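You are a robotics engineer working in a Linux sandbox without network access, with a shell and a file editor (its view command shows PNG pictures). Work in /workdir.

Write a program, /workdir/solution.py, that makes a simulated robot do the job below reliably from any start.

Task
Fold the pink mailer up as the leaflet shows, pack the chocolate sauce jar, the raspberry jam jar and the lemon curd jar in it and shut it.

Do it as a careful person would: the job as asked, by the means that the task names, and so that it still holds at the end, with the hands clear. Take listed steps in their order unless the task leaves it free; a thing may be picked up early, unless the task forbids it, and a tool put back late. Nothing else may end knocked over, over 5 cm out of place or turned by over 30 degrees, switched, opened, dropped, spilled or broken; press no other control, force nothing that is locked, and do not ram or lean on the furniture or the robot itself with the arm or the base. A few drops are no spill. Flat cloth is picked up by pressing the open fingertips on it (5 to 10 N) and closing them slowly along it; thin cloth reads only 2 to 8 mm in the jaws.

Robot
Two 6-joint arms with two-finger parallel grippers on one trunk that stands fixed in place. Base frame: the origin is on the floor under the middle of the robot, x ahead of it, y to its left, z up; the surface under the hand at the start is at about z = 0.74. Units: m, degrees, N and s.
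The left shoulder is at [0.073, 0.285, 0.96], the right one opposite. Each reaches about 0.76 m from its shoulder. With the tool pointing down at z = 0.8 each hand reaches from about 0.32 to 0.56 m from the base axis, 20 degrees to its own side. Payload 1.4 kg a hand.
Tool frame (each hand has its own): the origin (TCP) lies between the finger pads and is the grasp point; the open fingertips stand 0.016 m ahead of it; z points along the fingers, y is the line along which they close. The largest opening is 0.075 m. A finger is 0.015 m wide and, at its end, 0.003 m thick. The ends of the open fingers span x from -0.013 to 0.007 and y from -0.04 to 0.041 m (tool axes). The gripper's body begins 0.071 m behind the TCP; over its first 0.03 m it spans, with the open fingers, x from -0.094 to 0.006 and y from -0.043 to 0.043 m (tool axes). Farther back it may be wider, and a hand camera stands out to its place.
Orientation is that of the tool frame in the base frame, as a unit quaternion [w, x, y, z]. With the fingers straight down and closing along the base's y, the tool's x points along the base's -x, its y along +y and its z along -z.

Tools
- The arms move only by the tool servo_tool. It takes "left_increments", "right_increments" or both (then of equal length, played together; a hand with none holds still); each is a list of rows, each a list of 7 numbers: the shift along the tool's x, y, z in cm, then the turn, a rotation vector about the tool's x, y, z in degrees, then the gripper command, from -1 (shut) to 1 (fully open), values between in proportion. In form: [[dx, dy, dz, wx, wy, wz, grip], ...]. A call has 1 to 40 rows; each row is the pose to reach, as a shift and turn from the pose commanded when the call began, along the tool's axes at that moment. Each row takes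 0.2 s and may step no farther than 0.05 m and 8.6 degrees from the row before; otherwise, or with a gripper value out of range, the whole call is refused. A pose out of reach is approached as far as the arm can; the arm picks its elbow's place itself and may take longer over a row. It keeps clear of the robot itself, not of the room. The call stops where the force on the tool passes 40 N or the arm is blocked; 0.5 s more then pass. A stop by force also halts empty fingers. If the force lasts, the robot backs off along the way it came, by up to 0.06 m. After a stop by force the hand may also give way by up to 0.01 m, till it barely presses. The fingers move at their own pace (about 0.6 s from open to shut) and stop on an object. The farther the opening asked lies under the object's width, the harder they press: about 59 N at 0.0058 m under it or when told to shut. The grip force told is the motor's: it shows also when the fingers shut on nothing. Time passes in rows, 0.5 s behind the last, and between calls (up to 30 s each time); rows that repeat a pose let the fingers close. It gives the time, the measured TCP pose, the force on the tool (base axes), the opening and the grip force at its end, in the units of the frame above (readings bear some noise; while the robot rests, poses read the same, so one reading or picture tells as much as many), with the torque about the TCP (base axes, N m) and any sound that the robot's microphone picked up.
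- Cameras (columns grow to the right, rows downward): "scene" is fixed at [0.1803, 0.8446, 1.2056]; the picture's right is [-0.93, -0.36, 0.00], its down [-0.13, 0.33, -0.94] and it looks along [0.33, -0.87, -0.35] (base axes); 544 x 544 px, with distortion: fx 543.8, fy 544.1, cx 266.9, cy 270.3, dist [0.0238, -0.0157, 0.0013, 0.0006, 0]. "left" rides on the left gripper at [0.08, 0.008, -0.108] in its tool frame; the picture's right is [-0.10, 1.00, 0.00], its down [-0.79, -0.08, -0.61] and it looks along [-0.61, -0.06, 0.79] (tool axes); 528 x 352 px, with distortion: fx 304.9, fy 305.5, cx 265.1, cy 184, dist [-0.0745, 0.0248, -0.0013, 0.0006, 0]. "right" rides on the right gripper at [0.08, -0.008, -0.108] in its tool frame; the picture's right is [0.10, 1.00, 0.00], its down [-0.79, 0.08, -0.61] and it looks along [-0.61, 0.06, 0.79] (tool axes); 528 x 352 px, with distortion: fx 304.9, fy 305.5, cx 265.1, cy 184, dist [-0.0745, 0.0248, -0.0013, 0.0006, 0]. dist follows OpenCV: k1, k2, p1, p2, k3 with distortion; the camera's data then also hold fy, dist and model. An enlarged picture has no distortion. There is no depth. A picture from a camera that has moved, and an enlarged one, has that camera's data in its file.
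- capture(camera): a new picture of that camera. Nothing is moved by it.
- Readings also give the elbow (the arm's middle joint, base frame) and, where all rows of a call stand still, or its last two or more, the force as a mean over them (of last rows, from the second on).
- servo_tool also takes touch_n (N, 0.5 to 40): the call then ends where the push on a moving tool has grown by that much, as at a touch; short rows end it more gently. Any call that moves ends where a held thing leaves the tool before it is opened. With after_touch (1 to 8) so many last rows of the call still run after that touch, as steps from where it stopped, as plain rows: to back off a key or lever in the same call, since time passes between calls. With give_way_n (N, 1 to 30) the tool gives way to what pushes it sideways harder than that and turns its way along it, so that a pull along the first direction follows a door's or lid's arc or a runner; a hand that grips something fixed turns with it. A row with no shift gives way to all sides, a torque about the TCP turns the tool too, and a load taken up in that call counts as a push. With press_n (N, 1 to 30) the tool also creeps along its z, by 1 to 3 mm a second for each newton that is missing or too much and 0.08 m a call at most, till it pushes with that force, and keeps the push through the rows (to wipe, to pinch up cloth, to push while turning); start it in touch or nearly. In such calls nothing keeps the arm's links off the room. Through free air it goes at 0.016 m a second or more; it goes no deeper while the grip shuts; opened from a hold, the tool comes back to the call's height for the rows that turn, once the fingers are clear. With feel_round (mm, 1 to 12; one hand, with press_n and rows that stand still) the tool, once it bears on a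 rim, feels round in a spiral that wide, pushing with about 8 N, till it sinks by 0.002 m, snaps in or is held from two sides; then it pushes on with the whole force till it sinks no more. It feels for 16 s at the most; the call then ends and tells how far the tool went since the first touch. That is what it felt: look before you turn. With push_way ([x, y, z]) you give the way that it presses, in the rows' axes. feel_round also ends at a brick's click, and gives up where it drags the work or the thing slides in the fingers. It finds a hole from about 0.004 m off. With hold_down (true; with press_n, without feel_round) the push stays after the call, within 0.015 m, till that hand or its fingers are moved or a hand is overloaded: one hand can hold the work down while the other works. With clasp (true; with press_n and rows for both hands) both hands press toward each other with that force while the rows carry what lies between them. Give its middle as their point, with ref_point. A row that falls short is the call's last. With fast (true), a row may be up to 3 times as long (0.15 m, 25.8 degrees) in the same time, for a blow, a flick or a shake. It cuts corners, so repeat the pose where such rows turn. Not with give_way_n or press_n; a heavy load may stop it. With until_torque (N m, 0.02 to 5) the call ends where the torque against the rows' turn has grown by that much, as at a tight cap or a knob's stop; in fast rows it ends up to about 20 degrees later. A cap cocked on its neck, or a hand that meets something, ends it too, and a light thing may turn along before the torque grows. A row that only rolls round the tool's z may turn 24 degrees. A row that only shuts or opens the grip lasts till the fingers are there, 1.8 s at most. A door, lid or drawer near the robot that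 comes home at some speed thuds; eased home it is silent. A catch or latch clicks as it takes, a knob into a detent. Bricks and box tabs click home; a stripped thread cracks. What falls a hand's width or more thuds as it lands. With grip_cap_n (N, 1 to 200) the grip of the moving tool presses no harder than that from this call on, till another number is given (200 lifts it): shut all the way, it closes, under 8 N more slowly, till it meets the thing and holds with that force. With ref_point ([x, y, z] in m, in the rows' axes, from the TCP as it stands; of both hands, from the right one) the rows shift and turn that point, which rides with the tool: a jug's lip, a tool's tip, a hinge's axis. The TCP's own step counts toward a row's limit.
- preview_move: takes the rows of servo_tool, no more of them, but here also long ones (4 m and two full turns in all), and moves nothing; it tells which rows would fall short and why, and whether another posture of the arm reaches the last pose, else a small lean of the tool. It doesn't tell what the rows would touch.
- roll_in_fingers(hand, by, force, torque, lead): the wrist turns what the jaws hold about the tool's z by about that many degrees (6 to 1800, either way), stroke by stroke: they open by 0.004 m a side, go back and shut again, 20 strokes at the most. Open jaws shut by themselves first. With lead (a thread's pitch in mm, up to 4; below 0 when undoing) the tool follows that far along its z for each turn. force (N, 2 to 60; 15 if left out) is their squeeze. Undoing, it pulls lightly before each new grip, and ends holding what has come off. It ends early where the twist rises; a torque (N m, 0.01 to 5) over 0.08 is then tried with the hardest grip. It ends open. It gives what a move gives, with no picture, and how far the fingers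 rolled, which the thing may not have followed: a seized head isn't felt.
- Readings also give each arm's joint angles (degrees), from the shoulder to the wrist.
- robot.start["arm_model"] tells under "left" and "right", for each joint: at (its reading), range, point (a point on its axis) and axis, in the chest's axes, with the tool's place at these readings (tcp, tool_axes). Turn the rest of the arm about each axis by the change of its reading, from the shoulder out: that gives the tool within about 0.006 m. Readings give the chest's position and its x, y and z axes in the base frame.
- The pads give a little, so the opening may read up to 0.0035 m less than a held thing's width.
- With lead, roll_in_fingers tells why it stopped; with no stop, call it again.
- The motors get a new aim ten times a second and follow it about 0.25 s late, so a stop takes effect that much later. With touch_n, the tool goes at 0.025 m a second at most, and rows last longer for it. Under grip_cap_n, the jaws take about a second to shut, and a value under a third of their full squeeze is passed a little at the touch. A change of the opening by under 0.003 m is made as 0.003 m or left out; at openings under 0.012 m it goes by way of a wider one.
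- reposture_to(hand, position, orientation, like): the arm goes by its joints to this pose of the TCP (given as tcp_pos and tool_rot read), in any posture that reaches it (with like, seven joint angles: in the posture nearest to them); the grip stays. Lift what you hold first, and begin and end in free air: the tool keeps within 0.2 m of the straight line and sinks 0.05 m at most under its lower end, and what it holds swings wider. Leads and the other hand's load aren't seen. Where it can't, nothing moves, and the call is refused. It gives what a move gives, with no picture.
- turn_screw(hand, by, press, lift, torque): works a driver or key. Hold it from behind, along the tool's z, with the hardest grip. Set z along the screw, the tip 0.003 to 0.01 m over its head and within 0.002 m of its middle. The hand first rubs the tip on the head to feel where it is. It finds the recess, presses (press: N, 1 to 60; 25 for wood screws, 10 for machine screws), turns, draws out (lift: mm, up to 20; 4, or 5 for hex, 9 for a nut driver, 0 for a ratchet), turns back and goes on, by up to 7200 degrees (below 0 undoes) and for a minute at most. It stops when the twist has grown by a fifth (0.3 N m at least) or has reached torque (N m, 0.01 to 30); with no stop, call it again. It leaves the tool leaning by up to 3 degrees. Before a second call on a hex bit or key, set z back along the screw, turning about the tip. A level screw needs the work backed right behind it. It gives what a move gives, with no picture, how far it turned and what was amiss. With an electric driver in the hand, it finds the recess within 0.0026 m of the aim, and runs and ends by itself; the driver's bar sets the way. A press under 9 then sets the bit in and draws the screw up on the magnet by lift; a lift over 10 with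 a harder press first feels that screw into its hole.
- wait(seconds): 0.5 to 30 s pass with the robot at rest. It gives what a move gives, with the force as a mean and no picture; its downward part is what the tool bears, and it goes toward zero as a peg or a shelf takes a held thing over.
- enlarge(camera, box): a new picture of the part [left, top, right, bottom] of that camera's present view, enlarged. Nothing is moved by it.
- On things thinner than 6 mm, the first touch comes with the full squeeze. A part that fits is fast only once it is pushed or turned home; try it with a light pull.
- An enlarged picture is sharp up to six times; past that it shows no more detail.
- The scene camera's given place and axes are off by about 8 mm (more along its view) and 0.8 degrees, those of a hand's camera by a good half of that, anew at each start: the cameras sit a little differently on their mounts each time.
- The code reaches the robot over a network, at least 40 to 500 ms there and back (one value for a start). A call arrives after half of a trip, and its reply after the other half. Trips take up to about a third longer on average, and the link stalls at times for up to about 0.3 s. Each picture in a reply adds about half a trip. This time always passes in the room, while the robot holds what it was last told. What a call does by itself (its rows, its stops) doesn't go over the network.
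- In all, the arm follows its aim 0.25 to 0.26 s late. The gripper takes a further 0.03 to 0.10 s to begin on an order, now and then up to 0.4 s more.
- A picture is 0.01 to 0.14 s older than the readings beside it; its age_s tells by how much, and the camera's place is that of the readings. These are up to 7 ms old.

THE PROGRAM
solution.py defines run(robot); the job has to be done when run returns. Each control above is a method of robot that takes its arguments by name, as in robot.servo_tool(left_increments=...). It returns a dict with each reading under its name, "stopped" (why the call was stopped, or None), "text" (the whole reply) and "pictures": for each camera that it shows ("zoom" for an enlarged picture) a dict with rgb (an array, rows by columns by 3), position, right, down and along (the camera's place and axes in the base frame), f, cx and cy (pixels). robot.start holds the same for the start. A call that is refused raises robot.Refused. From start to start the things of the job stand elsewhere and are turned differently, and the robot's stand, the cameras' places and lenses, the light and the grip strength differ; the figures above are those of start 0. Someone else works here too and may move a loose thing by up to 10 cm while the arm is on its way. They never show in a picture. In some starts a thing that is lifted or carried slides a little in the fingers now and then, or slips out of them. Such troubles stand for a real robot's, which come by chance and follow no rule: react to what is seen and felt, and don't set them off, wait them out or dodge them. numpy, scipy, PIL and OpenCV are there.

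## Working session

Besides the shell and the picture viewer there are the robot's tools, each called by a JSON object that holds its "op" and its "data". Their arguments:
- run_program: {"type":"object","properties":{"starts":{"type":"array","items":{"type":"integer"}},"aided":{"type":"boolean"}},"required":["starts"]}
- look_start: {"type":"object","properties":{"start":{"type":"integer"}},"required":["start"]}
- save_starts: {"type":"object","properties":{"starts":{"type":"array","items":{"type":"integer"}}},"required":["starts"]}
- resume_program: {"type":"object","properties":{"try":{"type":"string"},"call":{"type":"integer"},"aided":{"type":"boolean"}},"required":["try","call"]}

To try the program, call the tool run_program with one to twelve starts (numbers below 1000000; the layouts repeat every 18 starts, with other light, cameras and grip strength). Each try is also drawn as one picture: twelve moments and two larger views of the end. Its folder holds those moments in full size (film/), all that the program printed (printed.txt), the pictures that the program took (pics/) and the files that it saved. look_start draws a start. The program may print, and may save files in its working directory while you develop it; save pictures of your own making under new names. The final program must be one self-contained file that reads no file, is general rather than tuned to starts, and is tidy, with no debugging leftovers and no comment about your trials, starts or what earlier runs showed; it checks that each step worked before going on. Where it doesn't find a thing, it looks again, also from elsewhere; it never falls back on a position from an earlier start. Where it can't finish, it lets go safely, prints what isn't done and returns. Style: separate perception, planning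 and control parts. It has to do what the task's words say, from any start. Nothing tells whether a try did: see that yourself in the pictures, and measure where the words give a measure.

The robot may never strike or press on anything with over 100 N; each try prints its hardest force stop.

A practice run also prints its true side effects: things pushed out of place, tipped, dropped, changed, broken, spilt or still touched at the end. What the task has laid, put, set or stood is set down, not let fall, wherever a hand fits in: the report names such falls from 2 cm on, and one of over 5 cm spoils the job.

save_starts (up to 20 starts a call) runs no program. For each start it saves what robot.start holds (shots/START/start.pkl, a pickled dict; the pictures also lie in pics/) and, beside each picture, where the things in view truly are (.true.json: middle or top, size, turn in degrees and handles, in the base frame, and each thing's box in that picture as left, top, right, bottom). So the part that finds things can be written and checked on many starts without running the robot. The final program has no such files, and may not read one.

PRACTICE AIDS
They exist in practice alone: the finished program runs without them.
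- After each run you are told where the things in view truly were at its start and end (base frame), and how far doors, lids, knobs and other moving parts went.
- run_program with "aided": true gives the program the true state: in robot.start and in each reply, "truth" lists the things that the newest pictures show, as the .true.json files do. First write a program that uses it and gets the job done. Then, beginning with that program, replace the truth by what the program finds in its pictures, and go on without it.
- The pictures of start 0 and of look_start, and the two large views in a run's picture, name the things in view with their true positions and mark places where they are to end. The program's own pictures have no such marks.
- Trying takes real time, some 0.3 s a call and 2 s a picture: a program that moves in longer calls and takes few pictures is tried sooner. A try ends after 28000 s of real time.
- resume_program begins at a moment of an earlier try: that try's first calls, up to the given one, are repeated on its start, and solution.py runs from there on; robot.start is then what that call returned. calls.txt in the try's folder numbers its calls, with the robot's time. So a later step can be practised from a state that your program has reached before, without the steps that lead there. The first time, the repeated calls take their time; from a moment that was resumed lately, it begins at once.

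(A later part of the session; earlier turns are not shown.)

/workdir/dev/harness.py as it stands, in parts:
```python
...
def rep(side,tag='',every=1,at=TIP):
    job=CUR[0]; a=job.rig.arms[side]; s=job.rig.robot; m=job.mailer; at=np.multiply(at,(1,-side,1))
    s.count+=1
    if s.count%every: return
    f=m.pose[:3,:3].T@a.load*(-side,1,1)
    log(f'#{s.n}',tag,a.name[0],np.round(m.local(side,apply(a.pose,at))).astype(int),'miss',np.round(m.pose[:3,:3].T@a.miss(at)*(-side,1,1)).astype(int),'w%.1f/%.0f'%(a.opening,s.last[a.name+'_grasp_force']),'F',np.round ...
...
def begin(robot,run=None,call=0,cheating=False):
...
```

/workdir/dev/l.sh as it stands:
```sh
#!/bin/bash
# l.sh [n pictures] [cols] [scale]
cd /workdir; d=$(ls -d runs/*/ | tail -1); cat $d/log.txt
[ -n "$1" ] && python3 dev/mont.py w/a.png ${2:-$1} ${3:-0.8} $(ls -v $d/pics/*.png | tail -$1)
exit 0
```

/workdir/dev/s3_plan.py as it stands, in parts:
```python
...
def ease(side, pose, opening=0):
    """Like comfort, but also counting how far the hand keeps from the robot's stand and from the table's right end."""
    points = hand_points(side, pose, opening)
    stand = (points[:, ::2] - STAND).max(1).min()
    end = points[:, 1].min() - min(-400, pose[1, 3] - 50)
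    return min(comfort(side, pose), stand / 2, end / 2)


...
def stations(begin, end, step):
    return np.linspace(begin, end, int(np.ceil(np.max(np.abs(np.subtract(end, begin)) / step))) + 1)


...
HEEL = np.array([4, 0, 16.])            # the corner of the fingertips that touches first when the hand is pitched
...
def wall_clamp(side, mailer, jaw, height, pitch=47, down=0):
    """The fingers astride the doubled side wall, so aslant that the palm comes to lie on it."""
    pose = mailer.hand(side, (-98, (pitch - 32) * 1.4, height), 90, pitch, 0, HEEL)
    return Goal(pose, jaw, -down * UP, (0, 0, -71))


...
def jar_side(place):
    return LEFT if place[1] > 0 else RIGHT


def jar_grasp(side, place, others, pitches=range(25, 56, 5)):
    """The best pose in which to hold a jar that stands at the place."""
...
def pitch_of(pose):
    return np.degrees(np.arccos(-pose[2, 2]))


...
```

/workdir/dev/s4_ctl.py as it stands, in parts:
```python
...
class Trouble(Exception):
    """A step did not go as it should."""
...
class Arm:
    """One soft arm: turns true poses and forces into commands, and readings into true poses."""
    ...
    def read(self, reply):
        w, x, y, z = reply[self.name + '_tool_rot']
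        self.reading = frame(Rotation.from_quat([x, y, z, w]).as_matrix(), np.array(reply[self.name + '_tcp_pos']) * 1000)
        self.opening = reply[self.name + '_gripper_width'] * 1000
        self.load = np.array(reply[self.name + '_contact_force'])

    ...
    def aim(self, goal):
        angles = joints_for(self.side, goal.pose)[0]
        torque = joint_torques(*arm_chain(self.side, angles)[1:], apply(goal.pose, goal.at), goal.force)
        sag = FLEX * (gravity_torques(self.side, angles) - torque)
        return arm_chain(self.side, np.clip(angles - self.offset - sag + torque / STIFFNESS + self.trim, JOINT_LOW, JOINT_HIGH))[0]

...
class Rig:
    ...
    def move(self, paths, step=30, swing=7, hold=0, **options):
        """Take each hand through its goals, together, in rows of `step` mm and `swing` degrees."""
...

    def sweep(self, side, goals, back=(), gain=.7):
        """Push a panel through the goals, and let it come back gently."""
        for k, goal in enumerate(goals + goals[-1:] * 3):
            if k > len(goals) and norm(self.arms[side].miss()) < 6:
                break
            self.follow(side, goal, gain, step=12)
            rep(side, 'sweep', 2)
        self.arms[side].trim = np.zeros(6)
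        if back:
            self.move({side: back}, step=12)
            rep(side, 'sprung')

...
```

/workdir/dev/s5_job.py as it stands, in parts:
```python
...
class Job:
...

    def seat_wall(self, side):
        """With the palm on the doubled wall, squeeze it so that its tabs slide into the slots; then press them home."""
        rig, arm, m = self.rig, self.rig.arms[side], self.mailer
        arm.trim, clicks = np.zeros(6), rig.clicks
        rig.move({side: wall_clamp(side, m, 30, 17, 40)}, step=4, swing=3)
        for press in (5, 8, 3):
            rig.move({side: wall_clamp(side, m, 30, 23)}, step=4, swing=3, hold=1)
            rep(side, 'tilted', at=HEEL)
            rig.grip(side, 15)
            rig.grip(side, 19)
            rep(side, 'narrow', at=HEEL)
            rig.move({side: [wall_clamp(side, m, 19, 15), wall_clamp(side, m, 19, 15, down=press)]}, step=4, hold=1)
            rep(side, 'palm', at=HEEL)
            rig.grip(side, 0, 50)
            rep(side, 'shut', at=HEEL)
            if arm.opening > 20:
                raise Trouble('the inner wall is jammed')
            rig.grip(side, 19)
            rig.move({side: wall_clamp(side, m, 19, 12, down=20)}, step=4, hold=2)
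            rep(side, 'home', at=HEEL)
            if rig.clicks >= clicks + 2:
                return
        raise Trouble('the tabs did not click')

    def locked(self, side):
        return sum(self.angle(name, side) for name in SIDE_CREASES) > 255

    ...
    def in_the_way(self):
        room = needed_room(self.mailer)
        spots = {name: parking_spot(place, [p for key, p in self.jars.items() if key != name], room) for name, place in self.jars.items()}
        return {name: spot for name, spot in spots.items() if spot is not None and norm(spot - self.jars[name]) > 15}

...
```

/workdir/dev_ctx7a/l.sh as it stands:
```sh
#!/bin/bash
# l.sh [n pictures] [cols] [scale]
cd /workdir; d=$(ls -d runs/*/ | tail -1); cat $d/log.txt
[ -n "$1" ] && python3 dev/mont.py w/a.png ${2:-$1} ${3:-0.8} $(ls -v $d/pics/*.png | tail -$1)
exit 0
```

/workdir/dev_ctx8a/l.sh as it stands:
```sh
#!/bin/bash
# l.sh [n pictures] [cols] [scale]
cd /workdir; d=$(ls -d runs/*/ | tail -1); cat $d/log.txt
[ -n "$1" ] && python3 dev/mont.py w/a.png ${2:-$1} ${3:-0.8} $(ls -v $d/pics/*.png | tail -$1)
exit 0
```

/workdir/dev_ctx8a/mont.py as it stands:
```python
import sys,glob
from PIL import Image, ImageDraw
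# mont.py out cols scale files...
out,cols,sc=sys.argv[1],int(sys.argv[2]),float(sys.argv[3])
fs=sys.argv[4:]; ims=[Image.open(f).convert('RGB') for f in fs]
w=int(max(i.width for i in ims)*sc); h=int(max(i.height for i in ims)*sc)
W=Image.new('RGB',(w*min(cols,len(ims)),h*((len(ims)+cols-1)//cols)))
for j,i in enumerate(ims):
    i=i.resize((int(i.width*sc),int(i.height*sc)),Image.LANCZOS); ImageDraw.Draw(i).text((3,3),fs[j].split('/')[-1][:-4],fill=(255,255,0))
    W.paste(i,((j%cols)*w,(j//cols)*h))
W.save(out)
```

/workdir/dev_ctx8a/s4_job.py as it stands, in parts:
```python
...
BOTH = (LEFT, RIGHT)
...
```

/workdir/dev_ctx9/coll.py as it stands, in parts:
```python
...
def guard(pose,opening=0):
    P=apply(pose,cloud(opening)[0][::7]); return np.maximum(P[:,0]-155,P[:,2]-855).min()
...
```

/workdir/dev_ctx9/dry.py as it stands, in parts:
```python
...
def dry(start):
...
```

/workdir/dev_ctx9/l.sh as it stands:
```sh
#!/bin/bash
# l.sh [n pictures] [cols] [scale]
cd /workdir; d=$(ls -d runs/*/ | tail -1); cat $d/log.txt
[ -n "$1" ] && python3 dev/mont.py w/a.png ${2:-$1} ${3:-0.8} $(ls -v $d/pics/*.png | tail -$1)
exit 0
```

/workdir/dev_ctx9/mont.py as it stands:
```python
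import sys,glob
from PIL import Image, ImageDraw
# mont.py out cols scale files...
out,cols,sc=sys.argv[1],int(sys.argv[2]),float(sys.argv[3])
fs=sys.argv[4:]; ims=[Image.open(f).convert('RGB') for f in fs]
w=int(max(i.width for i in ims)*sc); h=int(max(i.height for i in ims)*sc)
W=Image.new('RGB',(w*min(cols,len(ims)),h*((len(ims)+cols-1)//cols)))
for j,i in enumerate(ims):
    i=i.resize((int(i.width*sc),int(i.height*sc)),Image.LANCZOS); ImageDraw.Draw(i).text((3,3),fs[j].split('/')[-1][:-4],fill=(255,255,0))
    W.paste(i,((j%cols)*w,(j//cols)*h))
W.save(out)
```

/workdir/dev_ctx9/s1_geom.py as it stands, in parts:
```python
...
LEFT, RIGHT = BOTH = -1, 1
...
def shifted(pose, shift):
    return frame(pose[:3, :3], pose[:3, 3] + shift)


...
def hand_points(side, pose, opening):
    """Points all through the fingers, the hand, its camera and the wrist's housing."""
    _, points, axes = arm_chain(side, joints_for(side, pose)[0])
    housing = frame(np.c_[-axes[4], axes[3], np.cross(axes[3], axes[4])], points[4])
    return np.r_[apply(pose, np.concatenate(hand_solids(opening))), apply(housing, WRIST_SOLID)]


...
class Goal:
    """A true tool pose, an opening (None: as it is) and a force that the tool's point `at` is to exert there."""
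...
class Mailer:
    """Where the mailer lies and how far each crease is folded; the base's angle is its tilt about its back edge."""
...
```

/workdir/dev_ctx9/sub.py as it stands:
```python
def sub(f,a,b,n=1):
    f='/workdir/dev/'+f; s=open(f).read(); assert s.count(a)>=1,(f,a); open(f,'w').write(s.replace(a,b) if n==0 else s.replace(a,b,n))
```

```bash
cd /workdir && cat > w/e1.py <<'EOF'
import sys; sys.path.insert(0,'/workdir/dev')
from sub import sub
s=open('/workdir/dev/s5_job.py').read()
a=s.index('    def seat_wall'); b=s.index('    def locked')
s=s[:a]+'''    def seat_wall(self, side):
        """With the palm on the doubled wall, nip it ever narrower till its tabs find the slots; then press them home."""
        rig, arm, m = self.rig, self.rig.arms[side], self.mailer
        arm.trim, clicks = np.zeros(6), rig.clicks
        rig.move({side: wall_clamp(side, m, 30, 17, 40)}, step=4, swing=3)
        for press in (8, 11, 6):
            rig.move({side: wall_clamp(side, m, 30, 23)}, step=4, swing=3, hold=1)
            rep(side, 'tilted', at=HEEL)
            rig.nip(side, stations(18, 14, 1.4))
            rep(side, 'narrow', at=HEEL)
            if arm.opening > 24:
                raise Trouble('the inner wall is jammed')
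            rig.move({side: [wall_clamp(side, m, None, 15), wall_clamp(side, m, None, 15, down=press)]}, step=4, hold=1)
            rep(side, 'palm', at=HEEL)
            for jaws in np.array_split(stations(14, 7, .55), 3):
                if rig.clicks < clicks + 2:
                    rig.nip(side, jaws)
                    rep(side, 'nipped', at=HEEL)
            rig.move({side: wall_clamp(side, m, None, 13, down=15)}, step=4, hold=2)
            rep(side, 'home', at=HEEL)
            if rig.clicks >= clicks + 2:
                return
        raise Trouble('the tabs did not click')

'''+s[b:]
open('/workdir/dev/s5_job.py','w').write(s)
sub('s4_ctl.py','''    def sweep(''','''    def nip(self, side, jaws):
        """Close the fingers to each of the openings in turn, and part them again."""
        goal = self.arms[side].goal
        self.move({side: [Goal(goal.pose, jaw + slack, goal.force, goal.at) for jaw in jaws for slack in (0, 5)]}, grip_cap_n=200)

    def sweep(''')
sub('s3_plan.py','(pitch - 32) * 1.4','(pitch - 32) * 2')
EOF
python3 w/e1.py
cat > solution.py <<'EOF'
import sys; sys.path.insert(0,'/workdir/dev')
from harness import *
@guarded
def run(robot):
    job=begin(robot,'065_start17',548)
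    job.seat_wall(RIGHT)
EOF
ls runs/065_start17/*.pkl; cd dev; python3 - <<'EOF'
from s5_job import *
import coll
for x in (335,350,365):
  for side in BOTH:
    m=Mailer((x,45,-90))
    class A: pass
    a=Arm.__new__(Arm); a.side=side; a.offset=np.zeros(6); a.trim=np.zeros(6)
    out=[]
    for h,d in ((23,0),(15,8),(15,11),(13,15),(12,20)):
        g=wall_clamp(side,m,19,h,down=d); out.append(round(coll.guard(a.aim(g),19)))
        P=hand_points(side,a.aim(g),19); out.append(round(np.maximum(P[:,0]-155,P[:,2]-855).min()))
    print(x,side,out)
EOF
```

```text
runs/065_start17/ck_548.pkl
runs/065_start17/shots_548.pkl
335 -1 [36, 36, 14, 14, 6, 6, -5, -5, -18, -18]
335 1 [35, 35, 17, 17, 10, 10, 0, 0, -11, -12]
350 -1 [51, 51, 28, 28, 20, 20, 9, 8, -5, -6]
350 1 [51, 51, 31, 31, 23, 23, 14, 13, 1, 1]
365 -1 [66, 66, 43, 42, 34, 34, 22, 22, 7, 7]
365 1 [66, 66, 45, 45, 37, 37, 27, 27, 14, 13]
```

{"op": "resume_program", "data": {"try": "065_start17", "call": 548, "aided": true}}

```text
start 17: the program ran to its end; ended at 948 s after 8 calls; force stops 0; side effects: mailer right side is still touched; mailer left front ear is still touched; mailer left back ear is still touched; mailer right roll is still touched; mailer left inner is still touched; picture: runs/071_start17/film.png
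truly, at the start (base frame, m): pink mailer middle [0.293, -0.003, 0.741], turned -59.0 degrees; chocolate sauce jar middle [0.574, -0.261, 0.759], turned -173.0 degrees; pink mailer inside top [0.296, -0.001, 0.743], turned -59.0 degrees; raspberry jam jar middle [0.471, 0.467, 0.759], turned -145.0 degrees; lemon curd jar middle [0.489, -0.231, 0.759], turned -58.0 degrees; pink mailer left outer wall middle [0.223, 0.113, 0.741], turned to -0.0 degrees (shut 90.0, open 0.0); pink mailer left wall top middle [0.205, 0.143, 0.741], turned to 0.0 degrees (shut 90.0, open 0.0); pink mailer left back ear middle [0.303, 0.149, 0.741], turned to 0.0 degrees (shut 90.0, open 0.0); pink mailer left inner wall middle [0.188, 0.172, 0.741], turned to 0.0 degrees (shut 90.0, open 0.0); pink mailer back wall middle [0.369, 0.043, 0.741], turned to -0.0 degrees (shut 90.0, open 0.0); pink mailer front wall middle [0.218, -0.048, 0.741], turned to 0.0 degrees (shut 90.0, open 0.0); pink mailer left lid wing middle [0.383, 0.186, 0.741], turned to 0.0 degrees (shut 90.0, open 0.0); pink mailer lid middle [0.442, 0.087, 0.741], turned to -0.0 degrees (shut 90.0, open 0.0); pink mailer right outer wall middle [0.362, -0.119, 0.741], turned to -0.0 degrees (shut 90.0, open 0.0); pink mailer right back ear middle [0.432, -0.065, 0.741], turned to 0.0 degrees (shut 90.0, open 0.0); pink mailer right front ear middle [0.283, -0.155, 0.741], turned to -0.0 degrees (shut 90.0, open 0.0)
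truly, at the end (base frame, m): pink mailer middle [0.358, 0.059, 0.741], turned -86.0 degrees; pink mailer inside top [0.362, 0.059, 0.743], turned -86.0 degrees; raspberry jam jar middle [0.471, 0.467, 0.759], turned -145.0 degrees; lemon curd jar middle [0.284, -0.324, 0.759], turned -173.0 degrees; pink mailer right inner wall middle [0.365, -0.038, 0.774], turned to 93.9 degrees (shut 90.0, open 0.0); pink mailer right outer wall middle [0.365, -0.044, 0.773], turned to 89.6 degrees (shut 90.0, open 0.0); pink mailer right wall top middle [0.365, -0.041, 0.805], turned to 86.2 degrees (shut 90.0, open 0.0); pink mailer right front ear middle [0.332, -0.043, 0.773], turned to 89.5 degrees (shut 90.0, open 0.0); pink mailer left back ear middle [0.386, 0.154, 0.773], turned to 106.8 degrees (shut 90.0, open 0.0); pink mailer left front ear middle [0.318, 0.152, 0.773], turned to 99.1 degrees (shut 90.0, open 0.0); pink mailer left outer wall middle [0.348, 0.189, 0.758], turned to 32.1 degrees (shut 90.0, open 0.0); pink mailer left wall top middle [0.346, 0.218, 0.777], turned to -0.2 degrees (shut 90.0, open 0.0); pink mailer left lid wing middle [0.415, 0.179, 0.859], turned to 0.7 degrees (shut 90.0, open 0.0); pink mailer front wall middle [0.3, 0.055, 0.773], turned to 87.7 degrees (shut 90.0, open 0.0); pink mailer back wall middle [0.416, 0.063, 0.773], turned to 85.7 degrees (shut 90.0, open 0.0); pink mailer right lid wing middle [0.432, -0.051, 0.859], turned to 0.1 degrees (shut 90.0, open 0.0)
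truly, parts that move: pink mailer left outer wall turns from 90 (shut) to 0 (open) degrees: -0 at the start, -0 to 32.1 on the way, 32.1 at the end; pink mailer left wall top turns from 90 (shut) to 0 (open) degrees: 0 at the start, -0.2 to 0 on the way, -0.2 at the end; pink mailer left back ear turns from 90 (shut) to 0 (open) degrees: 0 at the start, 0 to 106.8 on the way, 106.8 at the end; pink mailer left inner wall turns from 90 (shut) to 0 (open) degrees: 0 at the start, 0 to 0.1 on the way, 0.1 at the end; pink mailer back wall turns from 90 (shut) to 0 (open) degrees: -0 at the start, -0 to 85.7 on the way, 85.7 at the end; pink mailer front wall turns from 90 (shut) to 0 (open) degrees: 0 at the start, 0 to 87.7 on the way, 87.7 at the end; pink mailer left lid wing turns from 90 (shut) to 0 (open) degrees: 0 at the start, 0 to 0.7 on the way, 0.7 at the end; pink mailer lid turns from 90 (shut) to 0 (open) degrees: -0 at the start, -0 to -0 on the way, -0 at the end
```

```bash
cd /workdir && dev/l.sh
```

```text
#550 tilted r [-91  23  20] miss [-7  7  3] w29.2/1 F [1 0 0] (354 49 -89) low:32 lbe:101 back:84 front:86 row:89 rwt:91 riw:67
#551 narrow r [-94  28  22] miss [-4  2  1] w18.7/1 F [0 0 0] (356 52 -88) low:32 lbe:105 back:85 front:87 row:89 rwt:74 riw:96 lfe:97
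#552 palm r [-90  32  17] miss [-8 -2 -2] w19.1/2 F [ 0 -1  4] (357 52 -88) low:32 lbe:105 back:85 front:87 row:89 rwt:78 riw:91 lfe:97
#553 nipped r [-91  31  16] miss [-7 -1 -1] w17.3/0 F [-1  0  8] (357 53 -88) low:32 lbe:106 back:85 front:87 row:89 rwt:73 riw:100 lfe:98
#554 nipped r [-92  31  17] miss [-6 -1 -2] w13.7/0 F [1 1 7] (357 53 -88) low:32 lbe:106 back:86 front:88 row:90 rwt:70 riw:108 lfe:99
#555  > heard: click, click
#555 nipped r [-92  31  15] miss [-6 -1  0] w12.2/0 F [2 0 6] (357 53 -88) low:32 lbe:107 back:86 front:88 row:90 rwt:84 riw:96 lfe:99
#556 home r [-90  31  15] miss [-8 -1 -2] w12.2/0 F [ 2  0 14] (357 53 -88) low:32 lbe:107 back:86 front:88 row:90 rwt:86 riw:94 lfe:99
```

```bash
cd /workdir && sed -n '62,175p' runs/069*/log.txt | cut -c1-230
```

```text
#628  > left hand OOR: row 3 (row 3: the arm would meet the robot's body; short by 0.013 m and 2.0 degrees)
   survey 0.79 0.98
== CK 642 locking the left inner wall t=1096.5 (355 46 -88) 
   error [-1.7 -0.6  0.2] lbe+5 rfe+7 rbe+4
-- opening the lid 0
   glance 0.77 0.97 1214 [-0.3  2.4 -0.1]
#647 pinched front wall r [-61 -57  35] miss [-1  1  0] w2.2/59 F [0 0 0] (355 46 -88) 
#653 sweep l [-69  84 145] miss [-1  0  1] w0.0/42 F [-1 -4  0] (354 46 -88) lid:-13
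#655 sweep l [-68 122 119] miss [-2  0  0] w0.0/42 F [ 1 -2  1] (356 46 -88) back:84 lid:-42
#657 sprung l [-70  66 148] miss [0 1 1] w0.0/42 F [ 1  1 -1] (356 46 -88) lid:-20
   survey 0.80 0.98
== CK 670 opening the lid t=1143.0 (351 36 -87) lid:-19
   error [-1.1 -0.1 -0.4] lbe+5 rfe+9 rbe+4
   jar raspberry jam jar 0.58 [474. 457.]
   jar chocolate sauce jar 0.49 [ 436. -341.]
   jar lemon curd jar 0.67 [ 273. -331.]
-- packing the raspberry jam jar 0
   jar raspberry jam jar 0.33 [474. 459.]
#684 took raspberry jam jar l [-416  147   21] miss [0 0 3] w42.8/29 F [-1  0 -1] (351 36 -87) lid:-19
#692 set raspberry jam jar l [-57   1  27] miss [4 6 0] w42.8/28 F [ 0 -1  3] (351 36 -87) lid:-19
   jar raspberry jam jar 0.74 [349.9  85.6]
   jar chocolate sauce jar 0.24 [319.9 -75.4]
   jar lemon curd jar 0.00 None
   survey 0.79 0.98
   jar chocolate sauce jar 0.49 [ 438. -342.]
   jar lemon curd jar 0.68 [ 272. -330.]
== CK 714 packing the raspberry jam jar t=1215.2 (351 36 -87) lid:-19
   error [-1.1  0.2 -0.4] lbe+5 rfe+10 rbe+4
   jars choc [ 438. -342.] lemo [ 272. -330.] rasp in [-49.6   2.7] | true rasp [350.5  90.7] t0 choc [ 438.9 -339.8] t0 lemo [ 273.1 -328.3] t0
-- packing the lemon curd jar 0
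   jar lemon curd jar 0.52 [ 269. -334.]
#719 took lemon curd jar r [-366 -100   23] miss [1 0 1] w42.5/28 F [0 1 0] (351 36 -87) lid:-19
#726 set lemon curd jar r [ -6 -10  27] miss [4 3 0] w42.5/28 F [-1  0  4] (351 36 -87) lid:-19
   jar raspberry jam jar 0.74 [348.9  85.9]
   jar chocolate sauce jar 0.21 [318.9 -76.1]
   jar lemon curd jar 0.76 [340.9  18.9]
   survey 0.80 0.98
   jar chocolate sauce jar 0.50 [ 437. -341.]
== CK 748 packing the lemon curd jar t=1275.2 (350 36 -88) lid:-19
   error [-1.1 -0.   0.2] lbe+6 rfe+11 rbe+4
   jars choc [ 437. -341.] rasp in [-50.2   2.3] lemo in [16.4 -8.8] | true rasp [349.5  90.8] t0 choc [ 438.9 -339.8] t0 lemo [341.7  24. ] t0
-- packing the chocolate sauce jar 0
   jar chocolate sauce jar 0.33 [ 437. -343.]
#754 took chocolate sauce jar r [-383   70   24] miss [0 1 0] w42.5/27 F [ 0 -1  0] (350 36 -88) lid:-19
#763 set chocolate sauce jar r [-58  11  32] miss [-7 -1 -5] w42.5/27 F [2 0 4] (350 36 -88) lid:-19
   jar raspberry jam jar 0.74 [350.9  83.7]
   jar chocolate sauce jar 0.57 [359.9 -33.3]
   jar lemon curd jar 0.73 [344.9  31.7]
   survey 0.83 0.98
== CK 777 packing the chocolate sauce jar t=1326.8 (353 35 -87) lid:-19
   error [-1.3 -0.6  0.5] lbe+6 rfe+11 rbe+4
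   jars rasp in [-49.6   2.7] choc in [67.8  3.6] lemo in [ 1.9 -6.9] | true rasp [351.4  88.7] t0 choc [361.3 -26.6] t0 lemo [344.6  22.9] t0
-- folding the left wing 0
   glance 0.74 0.88 314 [2.3 0.5 0. ]
#782 pinched tuck r [-46 102 187] miss [-1  3 -1] w2.2/59 F [ 0 -1  3] (359 34 -86) lid:-18 tuck:22
#787 sweep l [-128   89  106] miss [-5  4  1] w0.0/46 F [ 0  2 -1] (359 34 -86) lW:10 lid:-15 tuck:18
#789 sweep l [-127   58  118] miss [-1  3  2] w0.0/45 F [-2  4 -1] (359 34 -86) lW:41 lid:-15 tuck:17
#791 sweep l [-105   45  128] miss [ 1 -1 -1] w0.0/45 F [-2  2 -1] (359 34 -86) lW:80 lid:-15 tuck:17
#793 sweep l [-81  47 129] miss [ 4 -2 -2] w0.0/45 F [-2 -1 -1] (359 34 -86) lW:123 lid:-15 tuck:17
#795 sweep l [-58  63 123] miss [ 0 -3 -2] w0.0/46 F [ 0 -1  1] (359 34 -86) lW:169 lid:-15 tuck:17
#797 sweep l [-57  66 111] miss [3 5 5] w0.0/45 F [-1 -4  1] (361 35 -87) lW:172 lid:-14 tuck:17
#799 sprung l [-105   43  128] miss [1 1 0] w0.0/45 F [-1 -2 -1] (363 36 -87) lW:98 lid:-14 tuck:18
   survey 0.85 0.98
== CK 812 folding the left wing t=1377.3 (363 35 -88) lW:98 lid:-15 tuck:8
   error [-1.8 -0.5  0.7] lbe+5 rfe+11 rbe+4
-- folding the right wing 0
   glance 0.77 0.86 264 [ 1.3 -0.  -0.3]
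#818 pinched tuck l [-47  86 189] miss [0 1 0] w2.2/59 F [0 0 1] (366 36 -88) lW:98 lid:-14 tuck:17
#822 sweep r [-128   84  110] miss [-4  4 -1] w0.0/45 F [1 4 0] (366 36 -88) lW:98 lid:-13 tuck:15 rW:8
#824 sweep r [-126   54  120] miss [-1  1  0] w0.0/45 F [-1  4 -1] (366 36 -88) lW:98 lid:-13 tuck:14 rW:39
#826 sweep r [-107   40  125] miss [ 3 -2  1] w0.0/45 F [-2  1 -1] (366 36 -88) lW:98 lid:-13 tuck:14 rW:73
#828 sweep r [-82  41 127] miss [ 5 -2 -1] w0.0/45 F [-2 -2 -1] (366 36 -88) lW:98 lid:-13 tuck:14 rW:116
#830 sweep r [-53  59 126] miss [-5 -4 -6] w0.0/46 F [-3 -3  0] (366 36 -88) lW:98 lid:-13 tuck:15 rW:170
#832 sweep r [-57  62 114] miss [3 5 3] w0.0/45 F [-2 -5  2] (367 35 -87) lW:98 lid:-13 tuck:16 rW:172
#834 sprung r [-104   37  128] miss [ 0  0 -2] w0.0/46 F [ 0 -1  0] (368 35 -87) lW:98 lid:-13 tuck:16 rW:98
   survey 0.86 0.98
== CK 847 folding the right wing t=1429.3 (368 36 -86) lW:98 lid:-15 tuck:8 rW:98
   error [-1.8 -0.  -0.1] lbe+5 rfe+11 rbe+4
-- folding the tuck 0
   glance 0.80 0.88 331 [ 1.1 -0.4 -0.3]
#853 pinched tuck l [-47  83 189] miss [0 3 1] w2.2/59 F [-1 -2  2] (370 36 -87) lW:98 lid:-13 tuck:16 rW:98
#858 tuck l [-46  78 171] miss [-1  0 -1] w2.2/59 F [1 0 4] (369 37 -87) lW:98 lid:-20 tuck:96 rW:98
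   survey 0.87 0.97
== CK 870 folding the tuck t=1467.4 (370 35 -87) lW:98 lid:-15 tuck:48 rW:98
   error [-2.1 -0.1  0.3] lbe+5 rfe+11 rbe+4
-- shutting the lid 0
-- moving the mailer 0
   glance 0.75 0.96 967 [0.5 1.7 0. ]
#876 pinched front wall r [-51 -55  34] miss [0 0 1] w2.2/59 F [0 0 0] (370 35 -87) lW:98 lid:-15 tuck:48 rW:98
   survey 0.85 0.97
== CK 888 moving the mailer t=1496.1 (353 44 -91) lW:98 lid:-15 tuck:48 rW:98
   error [-1.3 -0.7 -0.2] lbe+5 rfe+11 rbe+4
   glance 0.73 0.87 338 [ 1.7  2.5 -0.1]
#899 lowered l [-13 -61 126] miss [ 1  0 -1] w74.5/0 F [ 0 -1  1] (354 44 -91) lW:98 lid:46 tuck:68 rW:98
#906 tuck 90 l [-15 -55 106] miss [3 0 2] w56.2/1 F [ 0 -3  2] (354 44 -92) lW:98 lid:49 tuck:89 rW:98
#908 tuck 111 l [-15 -42  99] miss [3 0 1] w45.4/5 F [-1 -4  3] (354 44 -92) lW:98 lid:48 tuck:112 rW:98
#910 lid 56 l [-14 -43  83] miss [2 2 2] w41.0/10 F [-1 -3  1] (354 44 -92) lW:98 lid:57 tuck:116 rW:98
#911 lid 62 l [-15 -45  73] miss [2 2 3] w41.0/8 F [-1 -2  2] (354 44 -92) lW:98 lid:63 tuck:116 rW:98
#912 lid 68 l [-14 -46  62] miss [2 3 3] w40.7/7 F [ 0 -1  3] (354 44 -92) lW:98 lid:70 tuck:116 rW:98
#914 press 73 l [-12 -17  88] miss [0 0 1] w42.8/0 F [-2  0  1] (354 44 -92) lW:98 lid:73 tuck:102 rW:98
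#916 press 82 l [-10 -14  78] miss [-2 -6 -1] w58.0/1 F [-1  0  2] (354 44 -92) lW:98 lid:81 tuck:97 rW:98
#918 press 92 l [ -9 -13  66] miss [-3 -7 -2] w61.9/0 F [0 0 9] (354 44 -92) lW:98 lid:91 tuck:88 rW:98
   survey 0.83 0.97
== CK 930 shutting the lid t=1565.4 (354 44 -92) lW:98 lid:91 tuck:88 rW:98
   error [-0.7 -0.4 -0.2] lbe+5 rfe+11 rbe+4
== CK 931 end t=1571.0 (354 44 -92) lW:98 lid:91 tuck:88 rW:98
   error [-0.7 -0.4 -0.2] lbe+5 rfe+11 rbe+4
```

```bash
cd /workdir && cat > w/j1.py <<'EOF'
import sys; sys.path.insert(0,'/workdir/dev')
from dry import *
for st in range(18):
    f,job=dry(st); out=[]
    way=job.in_the_way()
    for n,p in job.jars.items():
        side=jar_side(p); oth=[o for k,o in job.jars.items() if k!=n]
        g=jar_grasp(side,p,oth); 
        e=[round(min(ease(side,shifted(q:=jar_grasp(side,p,oth,[pt]),r*UP),75) for r in (0,60))) for pt in (25,35,38,45,50)]
        out.append('%4d,%4d%s p%d %s'%(*p,'*' if n in way else ' ',round(pitch_of(g)),e))
    print(st,' | '.join(out))
EOF
python3 w/j1.py
```

```text
0  463, 165* p25 [52, 55, 52, 45, 41] |  418,-403  p45 [-5, 3, 6, 12, 9] |  548,-350* p45 [-5, 3, 6, 11, 9]
1  444, 390  p25 [57, 46, 43, 37, 32] |  517,-195* p25 [38, 52, 56, 56, 52] |  612,-186* p25 [8, 21, 25, 34, 41]
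2  402, 393* p25 [46, 36, 33, 27, 23] |  558,-131* p25 [19, 33, 36, 45, 51] |  413,-250* p25 [45, 36, 33, 27, 23]
3  566, 319  p25 [27, 41, 45, 54, 61] |  438,-284* p25 [28, 28, 28, 28, 27] |  668,-158  p40 [-12, 2, 6, 14, 20]
4  463, 165* p25 [52, 55, 52, 45, 41] |  501,-276* p25 [32, 32, 32, 32, 32] |  639,-221  p30 [1, 15, 19, 28, 34]
5  323, 317* p25 [9, 9, 8, 17, 16] |  579,-252* p25 [22, 36, 40, 44, 44] |  363,-368  p45 [-5, 3, 6, 12, 9]
6  448, 233* p25 [57, 45, 42, 36, 32] |  478,-391  p45 [-5, 3, 6, 12, 9] |  565,-253* p25 [26, 40, 44, 44, 44]
7  366, 314* p25 [31, 23, 21, 14, 10] |  476,-276* p25 [32, 32, 32, 32, 32] |  587,-261* p25 [19, 33, 38, 40, 40]
8  532, 355  p25 [37, 51, 55, 57, 52] |  445,-166* p25 [57, 50, 47, 41, 37] |  673,-127* p45 [-16, -2, 2, 10, 15]
9  472, 331* p25 [57, 50, 47, 40, 36] |  465,-246* p25 [47, 47, 46, 39, 35] |  571,-195* p25 [21, 35, 39, 48, 54]
10  398, 117* p25 [47, 41, 40, 38, 34] |  477,-530  p45 [-6, 3, 6, 12, 9] |  627,-243  p30 [6, 20, 24, 33, 39]
11  458, 316* p25 [58, 46, 43, 36, 32] |  430,-247* p25 [47, 40, 37, 31, 27] |  513,-184* p25 [39, 52, 56, 56, 51]
12  473, 301* p25 [57, 50, 47, 40, 36] |  552,-286* p25 [27, 27, 27, 27, 27] |  482,-317* p25 [12, 12, 12, 12, 12]
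13  450, 220* p25 [58, 47, 44, 37, 33] |  370,-360  p45 [-5, 3, 6, 12, 9] |  547,-295* p25 [23, 23, 23, 23, 23]
14  507, 206* p25 [42, 56, 60, 53, 48] |  583,-331  p40 [5, 5, 8, 9, 8] |  492,-293* p25 [24, 24, 24, 24, 24]
15  485, 124* p25 [40, 53, 57, 56, 51] |  478,-273* p25 [34, 34, 34, 34, 34] |  496,-522  p45 [-5, 3, 6, 12, 9]
16  487, 166* p25 [45, 58, 58, 51, 47] |  397,-354  p45 [-5, 3, 6, 12, 9] |  531,-318* p25 [11, 11, 11, 11, 11]
17  471, 467  p25 [45, 58, 58, 51, 47] |  574,-261* p25 [24, 38, 40, 40, 40] |  489,-231* p25 [50, 55, 53, 46, 42]
```

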